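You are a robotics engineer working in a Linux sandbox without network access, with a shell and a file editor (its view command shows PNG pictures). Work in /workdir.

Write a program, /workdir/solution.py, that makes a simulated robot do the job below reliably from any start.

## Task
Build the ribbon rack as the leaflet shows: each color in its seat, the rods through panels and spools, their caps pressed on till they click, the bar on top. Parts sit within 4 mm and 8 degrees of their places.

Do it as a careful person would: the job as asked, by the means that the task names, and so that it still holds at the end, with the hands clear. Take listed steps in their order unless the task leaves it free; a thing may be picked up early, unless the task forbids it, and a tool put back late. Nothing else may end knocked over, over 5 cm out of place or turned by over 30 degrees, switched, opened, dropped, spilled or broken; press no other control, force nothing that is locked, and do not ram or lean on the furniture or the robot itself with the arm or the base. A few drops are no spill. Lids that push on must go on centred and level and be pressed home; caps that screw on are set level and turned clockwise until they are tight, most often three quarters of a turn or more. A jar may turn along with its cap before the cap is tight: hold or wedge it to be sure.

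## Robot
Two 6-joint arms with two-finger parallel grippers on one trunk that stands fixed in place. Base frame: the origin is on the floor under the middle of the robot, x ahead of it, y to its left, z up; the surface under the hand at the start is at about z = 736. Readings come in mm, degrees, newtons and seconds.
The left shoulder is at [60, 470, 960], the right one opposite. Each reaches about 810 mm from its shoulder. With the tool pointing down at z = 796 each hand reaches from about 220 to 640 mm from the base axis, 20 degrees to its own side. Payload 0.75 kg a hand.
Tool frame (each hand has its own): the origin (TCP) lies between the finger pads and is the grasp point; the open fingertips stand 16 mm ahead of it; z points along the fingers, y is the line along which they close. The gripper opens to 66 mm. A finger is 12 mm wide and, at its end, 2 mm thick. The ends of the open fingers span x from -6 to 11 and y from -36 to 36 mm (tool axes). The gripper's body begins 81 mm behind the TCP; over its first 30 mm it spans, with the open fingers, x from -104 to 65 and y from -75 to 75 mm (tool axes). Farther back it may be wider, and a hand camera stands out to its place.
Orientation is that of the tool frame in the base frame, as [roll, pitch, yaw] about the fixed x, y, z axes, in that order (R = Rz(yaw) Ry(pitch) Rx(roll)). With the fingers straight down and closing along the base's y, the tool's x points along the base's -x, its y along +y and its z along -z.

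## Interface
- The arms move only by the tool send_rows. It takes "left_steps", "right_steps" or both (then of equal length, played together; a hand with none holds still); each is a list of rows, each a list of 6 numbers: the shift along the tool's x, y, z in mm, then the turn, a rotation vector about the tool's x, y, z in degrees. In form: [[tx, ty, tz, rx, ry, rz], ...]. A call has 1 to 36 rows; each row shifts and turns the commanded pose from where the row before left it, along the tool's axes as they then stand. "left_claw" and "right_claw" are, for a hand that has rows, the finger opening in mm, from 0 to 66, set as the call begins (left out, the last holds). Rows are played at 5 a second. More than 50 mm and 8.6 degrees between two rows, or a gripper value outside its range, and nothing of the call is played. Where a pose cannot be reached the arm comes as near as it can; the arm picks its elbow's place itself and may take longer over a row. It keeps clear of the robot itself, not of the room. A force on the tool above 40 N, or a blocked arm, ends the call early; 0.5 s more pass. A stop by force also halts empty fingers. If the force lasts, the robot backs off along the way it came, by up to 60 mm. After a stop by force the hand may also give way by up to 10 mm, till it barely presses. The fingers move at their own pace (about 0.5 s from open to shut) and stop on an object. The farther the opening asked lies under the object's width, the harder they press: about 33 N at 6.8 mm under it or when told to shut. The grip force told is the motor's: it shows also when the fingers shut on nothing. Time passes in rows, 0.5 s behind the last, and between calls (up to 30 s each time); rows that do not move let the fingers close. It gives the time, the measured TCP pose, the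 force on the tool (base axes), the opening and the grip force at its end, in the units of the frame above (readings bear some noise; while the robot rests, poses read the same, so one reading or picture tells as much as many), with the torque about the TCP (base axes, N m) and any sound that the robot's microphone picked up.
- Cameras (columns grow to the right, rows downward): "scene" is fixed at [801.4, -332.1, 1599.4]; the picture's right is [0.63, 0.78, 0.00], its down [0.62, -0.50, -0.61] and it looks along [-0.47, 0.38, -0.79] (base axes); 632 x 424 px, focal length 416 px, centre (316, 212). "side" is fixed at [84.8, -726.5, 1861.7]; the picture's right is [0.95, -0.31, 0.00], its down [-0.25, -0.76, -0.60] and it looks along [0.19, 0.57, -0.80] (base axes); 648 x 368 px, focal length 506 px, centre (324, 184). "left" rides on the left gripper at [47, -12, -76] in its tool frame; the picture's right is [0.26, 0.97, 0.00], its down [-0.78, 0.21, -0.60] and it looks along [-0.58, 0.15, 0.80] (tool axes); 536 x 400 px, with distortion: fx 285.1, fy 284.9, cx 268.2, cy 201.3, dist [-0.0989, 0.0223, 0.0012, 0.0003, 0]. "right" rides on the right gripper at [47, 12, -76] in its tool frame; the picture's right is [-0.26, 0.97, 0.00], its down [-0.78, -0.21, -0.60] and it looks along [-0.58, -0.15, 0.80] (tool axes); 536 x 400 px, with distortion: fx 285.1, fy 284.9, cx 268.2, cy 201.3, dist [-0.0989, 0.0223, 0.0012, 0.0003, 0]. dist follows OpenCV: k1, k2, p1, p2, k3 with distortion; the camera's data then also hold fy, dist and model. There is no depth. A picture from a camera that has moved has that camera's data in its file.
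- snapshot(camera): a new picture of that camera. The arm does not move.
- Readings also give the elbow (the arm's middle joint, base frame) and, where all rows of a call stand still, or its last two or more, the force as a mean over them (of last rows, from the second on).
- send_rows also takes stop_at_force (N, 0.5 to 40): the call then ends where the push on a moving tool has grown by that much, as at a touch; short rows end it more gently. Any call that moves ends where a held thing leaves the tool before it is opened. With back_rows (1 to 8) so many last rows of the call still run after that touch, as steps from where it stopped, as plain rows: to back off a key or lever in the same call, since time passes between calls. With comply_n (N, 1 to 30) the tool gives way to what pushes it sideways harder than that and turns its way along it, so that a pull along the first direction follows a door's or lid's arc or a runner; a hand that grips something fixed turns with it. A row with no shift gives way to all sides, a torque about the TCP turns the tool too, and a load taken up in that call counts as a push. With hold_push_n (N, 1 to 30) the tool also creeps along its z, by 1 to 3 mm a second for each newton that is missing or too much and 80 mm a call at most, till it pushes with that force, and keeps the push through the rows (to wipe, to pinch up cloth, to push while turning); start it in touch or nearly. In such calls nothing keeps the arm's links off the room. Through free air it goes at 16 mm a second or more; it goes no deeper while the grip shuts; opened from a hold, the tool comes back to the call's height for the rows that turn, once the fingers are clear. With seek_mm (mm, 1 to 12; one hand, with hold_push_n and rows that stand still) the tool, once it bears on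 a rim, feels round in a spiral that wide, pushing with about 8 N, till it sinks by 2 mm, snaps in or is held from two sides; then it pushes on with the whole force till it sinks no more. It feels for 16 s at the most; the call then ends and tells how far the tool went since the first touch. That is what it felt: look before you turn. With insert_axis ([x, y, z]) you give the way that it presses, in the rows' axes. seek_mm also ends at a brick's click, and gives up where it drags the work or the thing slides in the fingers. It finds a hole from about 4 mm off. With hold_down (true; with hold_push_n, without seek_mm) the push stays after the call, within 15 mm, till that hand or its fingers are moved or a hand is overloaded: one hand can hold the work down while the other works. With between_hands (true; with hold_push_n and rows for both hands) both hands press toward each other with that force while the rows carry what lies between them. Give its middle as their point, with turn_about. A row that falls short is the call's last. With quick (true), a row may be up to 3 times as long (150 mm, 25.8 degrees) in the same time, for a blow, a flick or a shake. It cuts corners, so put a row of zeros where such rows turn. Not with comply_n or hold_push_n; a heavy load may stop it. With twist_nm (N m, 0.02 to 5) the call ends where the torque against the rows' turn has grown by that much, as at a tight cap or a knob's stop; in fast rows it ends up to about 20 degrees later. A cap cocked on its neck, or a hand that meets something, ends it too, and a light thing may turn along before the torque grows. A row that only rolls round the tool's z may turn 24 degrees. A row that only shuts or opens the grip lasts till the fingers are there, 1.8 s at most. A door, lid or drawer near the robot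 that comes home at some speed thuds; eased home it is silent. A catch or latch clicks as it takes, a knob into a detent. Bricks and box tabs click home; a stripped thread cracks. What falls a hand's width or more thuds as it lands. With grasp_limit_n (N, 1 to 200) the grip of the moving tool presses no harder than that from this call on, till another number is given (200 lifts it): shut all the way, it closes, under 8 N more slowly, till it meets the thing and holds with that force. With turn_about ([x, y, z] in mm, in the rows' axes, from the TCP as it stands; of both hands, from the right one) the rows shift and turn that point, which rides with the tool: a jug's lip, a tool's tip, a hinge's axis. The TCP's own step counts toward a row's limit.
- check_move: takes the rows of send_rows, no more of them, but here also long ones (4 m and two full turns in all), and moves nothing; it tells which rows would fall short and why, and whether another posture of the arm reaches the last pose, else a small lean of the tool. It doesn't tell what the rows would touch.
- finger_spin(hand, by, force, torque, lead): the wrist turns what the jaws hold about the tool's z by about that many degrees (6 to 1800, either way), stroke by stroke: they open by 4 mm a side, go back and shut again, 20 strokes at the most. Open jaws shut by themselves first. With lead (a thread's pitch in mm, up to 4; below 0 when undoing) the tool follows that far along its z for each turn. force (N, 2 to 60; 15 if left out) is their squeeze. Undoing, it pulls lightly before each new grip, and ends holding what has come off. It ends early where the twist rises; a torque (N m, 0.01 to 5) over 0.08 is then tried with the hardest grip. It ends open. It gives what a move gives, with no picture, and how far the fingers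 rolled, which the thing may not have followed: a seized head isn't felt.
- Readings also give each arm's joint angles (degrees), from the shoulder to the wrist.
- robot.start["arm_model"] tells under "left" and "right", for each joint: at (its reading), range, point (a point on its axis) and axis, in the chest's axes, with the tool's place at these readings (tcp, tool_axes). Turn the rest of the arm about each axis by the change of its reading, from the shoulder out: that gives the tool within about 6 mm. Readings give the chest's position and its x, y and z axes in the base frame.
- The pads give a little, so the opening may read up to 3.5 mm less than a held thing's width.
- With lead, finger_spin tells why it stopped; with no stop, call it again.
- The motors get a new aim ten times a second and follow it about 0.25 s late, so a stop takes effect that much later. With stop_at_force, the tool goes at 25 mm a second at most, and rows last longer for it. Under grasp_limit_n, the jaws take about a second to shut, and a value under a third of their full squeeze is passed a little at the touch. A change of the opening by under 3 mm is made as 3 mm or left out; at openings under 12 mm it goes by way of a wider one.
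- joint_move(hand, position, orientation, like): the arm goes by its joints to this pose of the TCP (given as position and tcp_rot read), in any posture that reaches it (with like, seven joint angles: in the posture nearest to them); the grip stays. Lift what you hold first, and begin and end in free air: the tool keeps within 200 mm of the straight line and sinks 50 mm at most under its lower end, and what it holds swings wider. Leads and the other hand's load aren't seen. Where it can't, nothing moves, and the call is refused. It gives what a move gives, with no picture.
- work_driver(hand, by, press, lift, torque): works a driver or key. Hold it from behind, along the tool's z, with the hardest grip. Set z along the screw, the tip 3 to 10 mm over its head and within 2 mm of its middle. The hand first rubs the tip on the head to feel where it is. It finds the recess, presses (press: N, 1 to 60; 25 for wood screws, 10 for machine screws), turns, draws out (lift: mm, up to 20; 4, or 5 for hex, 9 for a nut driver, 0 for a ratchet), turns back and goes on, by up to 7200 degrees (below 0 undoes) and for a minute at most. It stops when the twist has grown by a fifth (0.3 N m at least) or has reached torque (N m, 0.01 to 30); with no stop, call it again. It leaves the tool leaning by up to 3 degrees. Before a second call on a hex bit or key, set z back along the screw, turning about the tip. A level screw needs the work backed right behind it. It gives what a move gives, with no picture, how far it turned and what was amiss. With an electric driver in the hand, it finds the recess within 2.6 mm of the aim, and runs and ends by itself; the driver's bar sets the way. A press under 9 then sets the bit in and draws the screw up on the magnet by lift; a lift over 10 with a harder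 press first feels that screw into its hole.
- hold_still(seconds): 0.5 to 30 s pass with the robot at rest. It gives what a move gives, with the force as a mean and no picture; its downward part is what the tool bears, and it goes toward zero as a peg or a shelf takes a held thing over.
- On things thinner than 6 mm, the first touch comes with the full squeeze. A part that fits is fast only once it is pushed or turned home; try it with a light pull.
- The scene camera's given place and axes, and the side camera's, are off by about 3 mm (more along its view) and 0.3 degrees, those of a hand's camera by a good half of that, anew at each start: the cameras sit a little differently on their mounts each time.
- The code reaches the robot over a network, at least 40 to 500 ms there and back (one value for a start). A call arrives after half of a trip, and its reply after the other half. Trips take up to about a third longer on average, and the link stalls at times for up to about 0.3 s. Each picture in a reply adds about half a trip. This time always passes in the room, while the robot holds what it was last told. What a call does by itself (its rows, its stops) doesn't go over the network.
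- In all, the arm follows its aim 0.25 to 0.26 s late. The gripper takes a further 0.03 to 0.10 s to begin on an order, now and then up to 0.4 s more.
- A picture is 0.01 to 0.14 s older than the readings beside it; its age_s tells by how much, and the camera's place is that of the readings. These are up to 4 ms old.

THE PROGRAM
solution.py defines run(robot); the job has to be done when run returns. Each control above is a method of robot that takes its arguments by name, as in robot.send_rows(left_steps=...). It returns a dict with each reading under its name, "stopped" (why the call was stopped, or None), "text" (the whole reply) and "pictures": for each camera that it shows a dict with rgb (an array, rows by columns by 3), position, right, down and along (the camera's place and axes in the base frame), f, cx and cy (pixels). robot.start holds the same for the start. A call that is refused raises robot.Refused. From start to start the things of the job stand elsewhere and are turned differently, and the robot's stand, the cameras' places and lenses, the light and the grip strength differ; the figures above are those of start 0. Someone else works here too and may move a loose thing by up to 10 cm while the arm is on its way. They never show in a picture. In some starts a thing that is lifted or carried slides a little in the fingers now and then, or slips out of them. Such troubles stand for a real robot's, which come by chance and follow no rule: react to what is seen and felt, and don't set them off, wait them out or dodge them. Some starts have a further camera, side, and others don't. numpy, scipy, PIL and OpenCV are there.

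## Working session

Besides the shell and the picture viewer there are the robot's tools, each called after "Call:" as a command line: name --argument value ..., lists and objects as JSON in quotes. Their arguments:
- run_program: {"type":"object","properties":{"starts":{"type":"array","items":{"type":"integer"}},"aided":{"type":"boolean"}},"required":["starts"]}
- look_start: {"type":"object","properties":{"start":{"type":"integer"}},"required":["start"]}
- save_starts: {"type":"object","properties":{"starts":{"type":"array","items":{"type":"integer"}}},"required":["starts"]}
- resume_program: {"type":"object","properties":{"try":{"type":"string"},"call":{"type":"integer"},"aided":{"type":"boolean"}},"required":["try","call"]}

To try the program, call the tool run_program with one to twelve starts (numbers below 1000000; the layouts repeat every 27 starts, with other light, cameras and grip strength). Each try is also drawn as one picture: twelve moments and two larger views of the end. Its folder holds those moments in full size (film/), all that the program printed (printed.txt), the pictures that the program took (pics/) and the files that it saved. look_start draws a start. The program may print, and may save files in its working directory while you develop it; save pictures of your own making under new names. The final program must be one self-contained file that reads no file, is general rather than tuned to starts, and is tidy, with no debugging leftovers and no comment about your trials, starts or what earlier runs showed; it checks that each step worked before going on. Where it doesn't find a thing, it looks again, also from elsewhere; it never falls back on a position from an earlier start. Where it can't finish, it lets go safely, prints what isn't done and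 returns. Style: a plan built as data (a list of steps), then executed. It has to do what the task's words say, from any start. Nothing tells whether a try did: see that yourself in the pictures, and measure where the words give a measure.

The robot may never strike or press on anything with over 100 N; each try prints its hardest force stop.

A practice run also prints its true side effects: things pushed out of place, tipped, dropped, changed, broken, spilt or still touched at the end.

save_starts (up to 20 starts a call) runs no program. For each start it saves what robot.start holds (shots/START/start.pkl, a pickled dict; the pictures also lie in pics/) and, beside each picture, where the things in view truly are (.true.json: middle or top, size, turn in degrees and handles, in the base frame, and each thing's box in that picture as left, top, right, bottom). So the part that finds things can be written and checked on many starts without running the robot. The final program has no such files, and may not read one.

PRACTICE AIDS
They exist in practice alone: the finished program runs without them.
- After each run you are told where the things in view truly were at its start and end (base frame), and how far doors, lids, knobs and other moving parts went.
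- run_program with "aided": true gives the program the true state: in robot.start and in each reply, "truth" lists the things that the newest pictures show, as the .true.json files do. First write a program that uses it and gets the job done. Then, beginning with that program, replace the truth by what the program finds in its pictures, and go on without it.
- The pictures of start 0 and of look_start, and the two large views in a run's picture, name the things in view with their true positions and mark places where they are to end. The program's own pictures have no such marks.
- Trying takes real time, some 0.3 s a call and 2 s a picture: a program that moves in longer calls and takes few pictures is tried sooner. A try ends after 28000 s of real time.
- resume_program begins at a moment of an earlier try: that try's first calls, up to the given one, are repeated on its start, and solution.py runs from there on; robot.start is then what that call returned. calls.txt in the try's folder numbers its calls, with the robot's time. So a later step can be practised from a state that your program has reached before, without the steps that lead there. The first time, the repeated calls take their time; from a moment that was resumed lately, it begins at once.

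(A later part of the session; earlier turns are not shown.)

```bash
cd /workdir && sed -n 1,520p solution.py
```

```text
"""Builds the ribbon rack with two soft arms.

The cameras' pictures are matched against models of the parts; one Kalman filter holds the places of
all things together with the errors of the arms and the cameras. The job is the list PLAN at the end
of this file. Lengths are in mm, angles in radians, forces in N.
"""
import collections
import contextlib
import copy
import functools
import itertools

import cv2
import numpy as np
from scipy.spatial import ConvexHull, KDTree
from scipy.spatial.transform import Rotation

DEG = np.pi / 180
X, Y, Z = np.eye(3)
HANDS = ("left", "right")


class Trouble(Exception):
    """A step did not work out."""


# ---------------------------------------------------------------------------------------------------
# Rigid motions

def unit(v):
    return v / np.maximum(np.linalg.norm(v, axis=-1, keepdims=True), 1e-12)


def skew(v):
    return np.array([[0, -v[2], v[1]], [v[2], 0, -v[0]], [-v[1], v[0], 0]], float)


def shift(x=0.0, y=0.0, z=0.0):
    pose = np.eye(4)
    pose[:3, 3] = x, y, z
    return pose


def turn(axis, angle):
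    k, pose = skew(axis), np.eye(4)
    pose[:3, :3] += np.sin(angle) * k + (1 - np.cos(angle)) * k @ k
    return pose


def inverse(pose):
    back = np.eye(4)
    back[:3, :3] = pose[:3, :3].T
    back[:3, 3] = -pose[:3, 3] @ pose[:3, :3]
    return back


def rigid(pose):
    """The nearest pose whose axes are truly square."""
    left, _, right = np.linalg.svd(pose[:3, :3])
    square = shift(*pose[:3, 3])
    square[:3, :3] = left @ right
    return square


def apply(pose, points):
    return np.asarray(points, float) @ pose[:3, :3].T + pose[:3, 3]


def from_step(step):
    """The pose that a shift followed by a rotation vector leads to."""
    pose = turn(unit(np.asarray(step[3:], float)), np.linalg.norm(step[3:]))
    pose[:3, 3] = step[:3]
    return pose


def step_between(a, b):
    """The shift and rotation vector that lead from pose a to pose b, in the axes of a."""
    between = inverse(a) @ b
    return np.r_[between[:3, 3], Rotation.from_matrix(between[:3, :3]).as_rotvec()]


def gap_between(a, b):
    """Distance and angle between two poses."""
    step = step_between(a, b)
    return np.linalg.norm(step[:3]), np.linalg.norm(step[3:])


def adjoint(pose):
    """Maps a small step in the axes of the pose to the same motion in the axes that it is given in."""
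    out = np.zeros((6, 6))
    out[:3, :3] = out[3:, 3:] = pose[:3, :3]
    out[:3, 3:] = skew(pose[:3, 3]) @ pose[:3, :3]
    return out


def heading(pose):
    return np.arctan2(pose[1, 0], pose[0, 0])


# ---------------------------------------------------------------------------------------------------
# Shapes

class Solid:
    """A convex solid spanned by parallel polygons with equally many corners."""

    def __init__(self, rings, stuff):
        rings = np.array(rings, float)
        nexts, count = np.roll(rings, -1, 1), rings.shape[1]
        self.stuff = stuff
        self.corners = np.vstack(rings)
        self.middle = self.corners.mean(0)
        self.radius = np.linalg.norm(self.corners - self.middle, axis=1).max()
        lid = np.cross(*(rings[0, 1:3] - rings[0, 0]))
        normals = unit(np.vstack([lid, *np.cross(nexts[1:] - rings[:-1], rings[1:] - nexts[:-1]), lid]))
        on_face = np.vstack([rings[0, 0], *rings[:-1], rings[-1, 0]])
        self.normals = normals * np.sign(np.sum(normals * (on_face - self.middle), 1))[:, None]
        self.offsets = np.sum(self.normals * on_face, 1)
        faces = np.pad(self.normals, ((count - 1, count - 1), (0, 0)), "edge").reshape(-1, count, 3)
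        around = np.stack([rings, nexts, faces[:-1], faces[1:]], 2)
        along = np.stack([rings[:-1], rings[1:], faces[1:-1], np.roll(faces[1:-1], 1, 1)], 2)
        self.edges = np.vstack([*around, *along])

    def hit(self, eye, rays):
        """Where unit rays from the eye enter the solid (infinite if they miss), and the normals there."""
        slopes = rays @ self.normals.T
        slopes[np.abs(slopes) < 1e-9] = 1e-9
        reach = (self.offsets - self.normals @ eye) / slopes
        entries = np.where(slopes < 0, reach, -np.inf)
        face = entries.argmax(1)
        entry = entries[np.arange(len(rays)), face]
        leave = np.where(slopes > 0, reach, np.inf).min(1)
        return np.where((entry < leave) & (entry > 0), entry, np.inf), self.normals[face]


def prism(x0, x1, outline, stuff):
    return Solid([[(x, y, z) for y, z in outline] for x in (x0, x1)], stuff)


def box(xs, ys, zs, stuff):
    return prism(*xs, [(ys[0], zs[0]), (ys[1], zs[0]), (ys[1], zs[1]), (ys[0], zs[1])], stuff)


def lathed(profile, stuff, y=0.0, z=0.0):
    """A round solid along x from its (x, radius) profile, with polygons of the same mean radius."""
    count = 32 if profile[0][1] > 12 else 20
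    angles = np.arange(count) * 2 * np.pi / count
    circle = np.c_[0 * angles, np.cos(angles), np.sin(angles)] * (1 + (np.pi / count) ** 2 / 4)
    return Solid([circle * radius + (x, y, z) for x, radius in profile], stuff)


def drum(x0, x1, radius, stuff, y=0.0, z=0.0):
    return lathed([(x0, radius), (x1, radius)], stuff, y, z)


def knob(x0, x1, radius, rounding, stuff):
    """A drum whose edge at x1 is rounded."""
    return lathed([(x0, radius)] + [(x1 + np.sign(x0 - x1) * rounding * (1 - np.sin(angle)),
                                     radius - rounding * (1 - np.cos(angle)))
                                    for angle in np.linspace(0, np.pi / 2, 5)], stuff)


class Shape:
    """Solids that move together. Stress tells how much each edge counts; 'bulk' solids only hide others."""

    def __init__(self, solids):
        self.solids = solids
        self.middles = np.array([s.middle for s in solids])
        self.radii = np.array([s.radius for s in solids])
        self.corners = np.vstack([s.corners for s in solids])
        self.edges = np.vstack([s.edges for s in solids])
        self.stress = np.concatenate([[float(s.stuff != "bulk")] * len(s.edges) for s in solids])
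        self.sharp = np.sum(self.edges[:, 2] * self.edges[:, 3], 1) < np.cos(25 * DEG)


# ---------------------------------------------------------------------------------------------------
# The kit. Round parts have their axis along x; holders have their origin on the table.

COLOURS = dict(  # as multiples of the table's grey
    table=(1, 1, 1), oak=(1.04, .79, .54), pine=(1, .8, .56), white=(.88, .84, .76), slate=(.42, .43, .47),
    bore=(.25, .21, .17), slot=(.45, .3, .17), finger=(.16, .15, .13), bulk=(.16, .15, .13), cap=(.3, .62, .58),
    red=(.85, .21, .16), orange=(1.15, .6, .17), yellow=(1.1, .9, .15), green=(.39, .73, .31),
    blue=(.26, .44, .87), purple=(.53, .29, .67), pink=(1.18, .72, .83), teal=(.2, .61, .58),
    brown=(.6, .35, .2), black=(.2, .18, .17), coal=(.26, .26, .26), flange=(.88, .84, .76), paper=(1.4, 1.4, 1.4))
STUFFS = list(COLOURS)
TABLE, BULK = STUFFS.index("table"), STUFFS.index("bulk")
PAINTED = [number for number, stuff in enumerate(STUFFS) if stuff not in ("bore", "slot", "finger", "flange")]
TABLE_LEVEL, DARK_LEVEL = 140.0, 8.0
LOG_COLOURS = np.log(np.array(list(COLOURS.values())) * TABLE_LEVEL + DARK_LEVEL)

PLATE_TOP, ROW_Y, SEAT_PITCH, PANEL_X = 18.0, 36.0, 26.2, 75.5
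HOLE_Z, NOTCH_Z, PANEL_TOP, TENON_LENGTH = 22.8, 67.0, 81.0, 15.0
ROD_LENGTH, HEAD_LENGTH, CAP_LENGTH, BAR_END, BAR_NOTCH = 172.0, 17.4, 17.0, 94.0, 6.0
PANEL_Z, AXIS_Z, DIVIDER_HEIGHT, CAP_X, CAP_BORE = 18.6, 41.4, 14.0, 92.6, 8.0


def seats(y, z, count, height, stuff):
    """Two sloping rails with dividers between them."""
    rail, end = ((10.4, 0), (20.3, 0), (20.3, 7.3), (17.2, 7.3)), count * SEAT_PITCH / 2 + 1.4
    ridge = ((-1.5, 0), (1.5, 0), (1.5, height - 4), (0.5, height), (-0.5, height), (-1.5, height - 4))
    return ([prism(-end, end, [(y + side * a, z + b) for a, b in rail], stuff) for side in (-1, 1)]
            + [Solid([[(x + a, y + side * 14, z + b) for a, b in ridge] for side in (-1, 1)], stuff)
               for x in (np.arange(count + 1) - count / 2) * SEAT_PITCH])


def base_shape():
    solids = [box((-100, 100), (-70, 70), (0, PLATE_TOP), "oak")]
    for side in (-1, 1):
        solids.append(box(side * PANEL_X + np.r_[-5.75, 5.75], (-25.8, 25.8), (17, PLATE_TOP + 0.02), "slot"))
        solids += seats(side * ROW_Y, PLATE_TOP, 5, DIVIDER_HEIGHT, "pine")
    return Shape(solids)


def spool_shape(colour):
    return Shape([drum(-10.4, 10.4, 21.7, colour), drum(-11.1, -9.7, 23, "flange"), drum(9.7, 11.1, 23, "flange"),
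                  drum(-11.12, 11.12, 16.8, colour), drum(-11.14, 11.14, 9.5, "flange"),
                  drum(-11.16, 11.16, 6.2, "bore")])


def panel_shape():
    outline = [(-66, 0), (66, 0), (66, 45.3), (40.5, NOTCH_Z), (-40.5, NOTCH_Z), (-66, 45.3)]
    solids = [prism(-5, 5, outline, "white"), box((-5, 5), (-25, 25), (-TENON_LENGTH, 0), "white")]
    for side in (-1, 1):
        ear = [(side * y, z) for y, z in ((6.75, NOTCH_Z), (40.5, NOTCH_Z), (24, PANEL_TOP), (6.75, PANEL_TOP))]
        solids += [prism(-5, 5, ear, "white"), drum(-5.02, 5.02, 4.5, "bore", side * ROW_Y, HOLE_Z)]
    return Shape(solids)


def rod_shape():
    shape = Shape([knob(0, -HEAD_LENGTH, 11, 2.5, "pine"),
                   lathed([(-1, 3.9), (ROD_LENGTH - 5.5, 3.9), (ROD_LENGTH, 1.7)], "pine")])
    shape.stress[shape.edges[:, 0, 0] > ROD_LENGTH - 6] = 8  # seen from the head, only the tip shows the tilt
    return shape


def cap_shape():
    return Shape([knob(-CAP_LENGTH / 2, CAP_LENGTH / 2, 11, 2.7, "cap"), drum(-8.52, 0, 4, "finger")])


def bar_shape():
    feet = ((-BAR_END, -PANEL_X - 5.8), (5.8 - PANEL_X, PANEL_X - 5.8), (PANEL_X + 5.8, BAR_END))
    return Shape([box((-BAR_END, BAR_END), (-6, 6), (BAR_NOTCH, 18), "oak")]
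                 + [box(xs, (-6, 6), (0, BAR_NOTCH), "oak") for xs in feet])


def tray_shape():
    return Shape([box((-123, 123), (-24, 24), (0, 5), "coal")] + seats(0, 5, 9, 7.5, "coal"))


def stand_shape():
    return Shape([box((-25, 75), (-60, 60), (0, 17.5), "slate"), box((75, 165), (-60, 60), (0, 7), "slate")]
                 + [box((120.5, 148.5), (y - 1.5, y + 1.5), (7, 10), "slate") for y in (-38.5, -19.5, 19.5, 38.5)])


def cradle_shape():
    return Shape([box((-7.2, 163.5), (-40, 40), (0, 4.6), "slate")]
                 + [box((x - 4, x + 4), ys, (4.6, 21.8), "slate") for x in (16, 140.7)
                    for ys in ((-40, -30), (-22, 22), (30, 40))])


def printer_shape():
    return Shape([box((-55, 55), (-60, 60), (0, 70), "slate"), box((-87, 33), (-40, 40), (70, 71), "paper")])


@functools.lru_cache
def finger_shape(opening):
    """Both fingers in the tool's axes, from sections given as (z, least x, most x, inner face, outer face)."""
    def piece(side, stuff, *sections):
        return Solid([[(x, side * (opening / 2 + y), z) for x, y in ((a, near), (b, near), (b, far), (a, far))]
                      for z, a, b, near, far in sections], stuff)

    widest = (-41, -32, 33, 5, 27)
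    return Shape([solid for side in (-1, 1) for solid in (
        piece(side, "finger", (16, -0.8, 9.6, 0, 0.3), (-20, -13.4, 15.7, 3.4, 19.5)),
        piece(side, "bulk", (-15, -14, 17, 2.7, 19), widest),
        piece(side, "bulk", widest, (-72, -28, 28, 7, 32)))])


def tray(*colours):
    return {f"{colour} spool": shift(2 * SEAT_PITCH * (place - 2), 0, 28.5) for place, colour in enumerate(colours)}


PACKING = {  # what stands on the table, with the parts that come in it
    "base": {},
    "first tray": tray("teal", "yellow", "black", "red", "purple"),
    "second tray": tray("green", "brown", "orange", "pink", "blue"),
    "stand": {"first panel": shift(0, 0, 18.4), "second panel": shift(50, 0, 18.4),
              "first cap": shift(134.4, 29, 18.1), "second cap": shift(134.4, -29, 18.1)},
    "cradle": {"first rod": shift(0.8, 25.9, 20.4), "second rod": shift(0.8, -25.9, 20.4)},
    "bar": {},
    "printer": {}}
ROUND = ("spool", "rod", "cap")


def kind_of(name):
    return name.split()[-1]


def shape_of(name):
    makers = dict(base=base_shape, tray=tray_shape, stand=stand_shape, cradle=cradle_shape, bar=bar_shape,
                  printer=printer_shape, panel=panel_shape, rod=rod_shape, cap=cap_shape,
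                  spool=lambda: spool_shape(name.split()[0]))
    return makers[kind_of(name)]()


SHAPES = {name: shape_of(name) for holder, parts in PACKING.items() for name in (holder, *parts)}


# ---------------------------------------------------------------------------------------------------
# Pictures, and the outlines of shapes in them

UNSHADE = np.eye(3) - 0.2  # lets brightness count less than hue


class Picture:
    """One picture with its lens. The camera's axes are x to the right, y down and z along the view."""

    def __init__(self, data):
        self.rgb = cv2.GaussianBlur(np.asarray(data["rgb"], np.float32), (0, 0), 0.7)
        self.size = np.array(self.rgb.shape[1::-1])
        self.focal = np.array([data["f"], data.get("fy", data["f"])], float)
        self.centre = np.array([data["cx"], data["cy"]], float) - 0.5
        self.bend = np.array(data.get("dist", np.zeros(5)), float)
        self.told_pose = rigid(np.c_[data["right"], data["down"], data["along"], data["position"]])

    def _bent(self, flat):
        k1, k2, p1, p2, k3 = self.bend
        x, y = flat[..., 0], flat[..., 1]
        r2 = x * x + y * y
        radial = 1 + r2 * (k1 + r2 * (k2 + r2 * k3))
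        return np.stack([x * radial + 2 * p1 * x * y + p2 * (r2 + 2 * x * x),
                         y * radial + p1 * (r2 + 2 * y * y) + 2 * p2 * x * y], -1)

    def project(self, points):
        """Pixels of points in the camera's axes; those behind it land far outside the picture."""
        flat = np.clip(points[..., :2] / np.maximum(points[..., 2:], 1e-3), -4, 4)
        return self._bent(flat) * self.focal + self.centre

    def rays(self, pixels):
        wanted = (pixels - self.centre) / self.focal
        flat = wanted.copy()
        for _ in range(8):
            flat += wanted - self._bent(flat)
        return unit(np.concatenate([flat, np.ones_like(flat[..., :1])], -1))

    def shows(self, pixels, border=3):
        return np.all((pixels >= border) & (pixels <= self.size - 1 - border), -1)

    def colours(self, pixels):
        """Colours at a two-dimensional array of pixels."""
        return cv2.remap(self.rgb, pixels.astype(np.float32), None, cv2.INTER_LINEAR,
                         borderMode=cv2.BORDER_REPLICATE)


def cast(scene, rays):
    """Depth, owner, stuff and normal of what rays meet in a scene: a list of (shape, pose in the camera)."""
    depth = np.full(len(rays), np.inf)
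    owner = np.full(len(rays), -1)
    stuff = np.full(len(rays), TABLE)
    normal = np.zeros((len(rays), 3))
    for number, (shape, pose) in enumerate(scene):
        middles = apply(pose, shape.middles)
        slack = np.sum(middles ** 2, 1) - shape.radii ** 2
        near = middles @ rays.T > np.where(slack > 0, np.sqrt(np.abs(slack)), -np.inf)[:, None]
        eye = inverse(pose)[:3, 3]
        for solid, mask in zip(shape.solids, near):
            chosen = np.flatnonzero(mask)
            if len(chosen):
                entry, face = solid.hit(eye, rays[chosen] @ pose[:3, :3])
                closer = entry < depth[chosen]
                chosen = chosen[closer]
                depth[chosen], owner[chosen], stuff[chosen] = entry[closer], number, STUFFS.index(solid.stuff)
                normal[chosen] = face[closer] @ pose[:3, :3].T
    return depth, owner, stuff, normal


class Outline:
    """Points on those edges of a scene that the picture should show, and the edges found near them."""

    def __init__(self, picture, scene, wanted, spacing):
        self.picture = picture
        parts = [self._sample(number, *scene[number], spacing) for number in wanted]
        self.owner, self.points, self.tangents = map(np.concatenate, zip(*parts))
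        self.pixels = picture.project(self.points)
        along = unit(picture.project(self.points + 0.1 * self.tangents) - self.pixels)
        self.across = along[:, ::-1] * (1, -1)
        count = max(1, len(self.pixels))
        self._keep(picture.shows(self.pixels))
        depth, in_front, _, _ = cast(scene, unit(self.points))
        clear = depth > np.linalg.norm(self.points, axis=1) - 0.4
        self.share_in_view = float(np.sum(clear | np.isin(in_front, wanted)) / count)
        self._keep(clear)
        _, owner_a, stuff_a, normal_a = cast(scene, picture.rays(self.pixels - 1.4 * self.across))
        _, owner_b, stuff_b, normal_b = cast(scene, picture.rays(self.pixels + 1.4 * self.across))
        self.contrast = LOG_COLOURS[stuff_b] - LOG_COLOURS[stuff_a]
        self.bold = np.linalg.norm(self.contrast, axis=1) > 0.5
        self.outer = owner_a != owner_b
        differs = (stuff_a != stuff_b) | (np.sum(normal_a * normal_b, 1) < 0.85)
        masked = (stuff_a == BULK) | (stuff_b == BULK)
        self._keep(differs & ~masked & ((owner_a == self.owner) | (owner_b == self.owner)))

    def _keep(self, mask):
        for name, value in list(vars(self).items()):
            if isinstance(value, np.ndarray):
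                setattr(self, name, value[mask])

    def _sample(self, number, shape, pose, spacing):
        starts, ends, face_a, face_b = shape.edges.transpose(1, 0, 2)
        sight = inverse(pose)[:3, 3] - (starts + ends) / 2
        front_a, front_b = np.sum(face_a * sight, 1) > 0, np.sum(face_b * sight, 1) > 0
        seen = (front_a != front_b) | (front_a & shape.sharp)
        lengths = np.linalg.norm(np.cross(ends - starts, sight), axis=1) / np.sum(sight ** 2, 1)
        marks = np.r_[0, np.cumsum(np.minimum(lengths, 2) * seen * shape.stress * self.picture.focal[0] / spacing)]
        at = np.arange(0.5, marks[-1])
        edge = np.searchsorted(marks, at, "right") - 1
        share = (at - marks[edge]) / (marks[edge + 1] - marks[edge])
        run = ends[edge] - starts[edge]
        return np.full(len(at), number), apply(pose, starts[edge] + share[:, None] * run), unit(run) @ pose[:3, :3].T

    def slopes(self):
        """How many pixels each point moves across its edge per small step of its owner, in camera axes."""
        pull = np.stack([np.sum((self.picture.project(self.points + 0.01 * axis) - self.pixels) * self.across, 1)
                         for axis in np.eye(3)], 1) / 0.01
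        return np.c_[pull, np.cross(self.points, pull)]

    def search(self, reach):
        """Offsets (pixels across each edge) of the best edges within reach, and their worth from 0 to 1."""
        steps = np.arange(-reach - 3, reach + 4)
        line = self.pixels[:, None] + steps[None, :, None] * self.across[:, None]
        along = self.across[:, None, ::-1] * (1.5, -1.5)
        one, other = self.picture.colours(line + along), self.picture.colours(line - along)
        profile = (one + other + self.picture.colours(line)) / 3
        rise = np.linalg.norm(profile[:, 3:-1] - profile[:, 1:-3], axis=2)
        before, peak, after = rise[:, :-2], rise[:, 1:-1], rise[:, 2:]
        sideways = np.linalg.norm((one - other)[:, 3:-3], axis=2) / 1.5
        logs = np.log(profile + DARK_LEVEL)
        change = logs[:, 5:-1] - logs[:, 1:-5]
        amount = np.linalg.norm(change, axis=2)
        expected = np.linalg.norm(self.contrast, axis=1)[:, None]
        cosines = [np.sum(unit(change @ mix) * unit(self.contrast @ mix)[:, None], 2) for mix in (np.eye(3), UNSHADE)]
        agreement = np.clip(1.3 * np.maximum(*cosines), 0, 1) ** 2
        worth = np.where(self.bold[:, None], agreement * np.tanh(amount / (0.3 * expected + 1e-6)) ** 2,
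                         0.6 * np.tanh(amount / 0.2) ** 2)
        worth *= np.exp(-(sideways / (0.45 * peak + 1)) ** 2) * np.tanh(peak / 6) ** 2
        worth *= (peak > before) & (peak >= after) & self.picture.shows(line[:, 3:-3], 1)
        offsets = steps[3:-3] + np.clip(0.5 * (before - after) / np.minimum(before - 2 * peak + after, -1e-6), -1, 1)
        best = np.argsort(-worth, 1)[:, :2 + reach // 6]
        return np.take_along_axis(offsets, best, 1), np.take_along_axis(worth, best, 1)


def settle(slopes, offsets, worth, weight, start, blur, final=0.7):
    """The step, in units of its own prior spread, that best lays the outline points on found edges.

    Returns it with the information that the edges gave and how well each point is matched.
    """
    step, eye = start.copy(), np.eye(len(start))
    for sigma in np.r_[np.geomspace(max(blur, final), final, 7), final, final]:
        misses = offsets - (slopes @ step)[:, None]
        votes = worth * np.exp(-0.5 * (misses / sigma) ** 2)
        matched = votes.sum(1)
        aim = np.sum(votes * offsets, 1) / np.maximum(matched, 1e-9)
        pull = slopes * (weight * matched / (matched + 0.25) / sigma ** 2)[:, None]
        information = pull.T @ slopes
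        step = np.linalg.solve(information + eye, pull.T @ aim)
    return step, information, np.minimum(matched, 1)


def best_step(slopes, offsets, worth, weight, random):
    """Like settle, but first tries many steps that the prior allows, so as not to slip by an edge."""
    values, vectors = np.linalg.eigh(slopes.T @ (slopes * weight[:, None]) / weight.sum())
    spreads, modes = np.sqrt(np.abs(values[-8:])), vectors[:, -8:]
    some = random.choice(len(slopes), 250, p=weight / weight.sum())
    moves = (slopes[some] @ modes).astype(np.float32)
    near_offsets, near_worth = offsets[some].astype(np.float32), worth[some].astype(np.float32)
    blur = max(1.2, 0.3 * spreads[-1])
    tries = (1.2 * random.standard_normal((900, len(spreads)))).astype(np.float32)
    while True:
        misses = near_offsets - (tries @ moves.T)[:, :, None]
        fit = (near_worth * np.maximum(0, 1 - (misses / (2 * blur)) ** 2)).max(2).mean(1)
        tries = tries[np.argsort(0.5 * np.sum(tries ** 2, 1) - 2 * weight.sum() * fit)[:30]]
        if blur <= 1.2:
            break
        scatter = np.minimum(0.6, 0.7 * blur / np.maximum(spreads, 1e-6))
        tries = np.vstack([tries] + [tries + scatter * random.standard_normal(tries.shape) for _ in range(14)])
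        tries, blur = tries.astype(np.float32), max(1.2, 0.7 * blur)
    starts = (tries[0], tries[3], np.zeros(len(spreads)))
    results = [settle(slopes, offsets, worth, weight, modes @ start, 2.0) for start in starts]
    return max(results, key=lambda result: 2 * weight @ result[2] - 0.5 * result[0] @ result[0])


# ---------------------------------------------------------------------------------------------------
# Kinematics

SIDE = dict(left=-1, right=1)
SHOULDER = dict(left=np.array([60, 470, 960.0]), right=np.array([60, -470, 960.0]))
LINKS = ((0, 0, 0), (0, 0, 0), (59.55, 0, 300), (0, 0, 200), (0, 0, 100), (0, 0, 199.75))
MASSES = ((1, 0.8, (20, 0, 200)), (2, 0.32, (0, 0, 100)), (3, 0.41, (0, 0, 50)), (4, 0.12, (0, 0, 45)),
          (5, 0.55, (-5, 0, -95)))  # link, kg, middle


def link_frames(hand, joints):
    """The frames of the six links (the last is the tool's) and the joints' axes, in the base frame."""
    pose, frames, axes = shift(*SHOULDER[hand]), [], []
    for link, axis, angle in zip(LINKS, (SIDE[hand] * Z, Y, Y, SIDE[hand] * Z, Y, SIDE[hand] * Z), joints):
        pose = pose @ shift(*link) @ turn(axis, angle)
        frames.append(pose)
        axes.append(pose[:3, :3] @ axis)
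    return np.array(frames), np.array(axes)


def tool_pose(hand, joints):
    return link_frames(hand, joints)[0][-1]


def joint_twists(hand, joints):
    """The motion in the base frame that a small turn of each joint makes, one column a joint."""
    frames, axes = link_frames(hand, joints)
    return np.c_[np.cross(frames[:, :3, 3], axes), axes].T


def gravity_torques(hand, joints):
```

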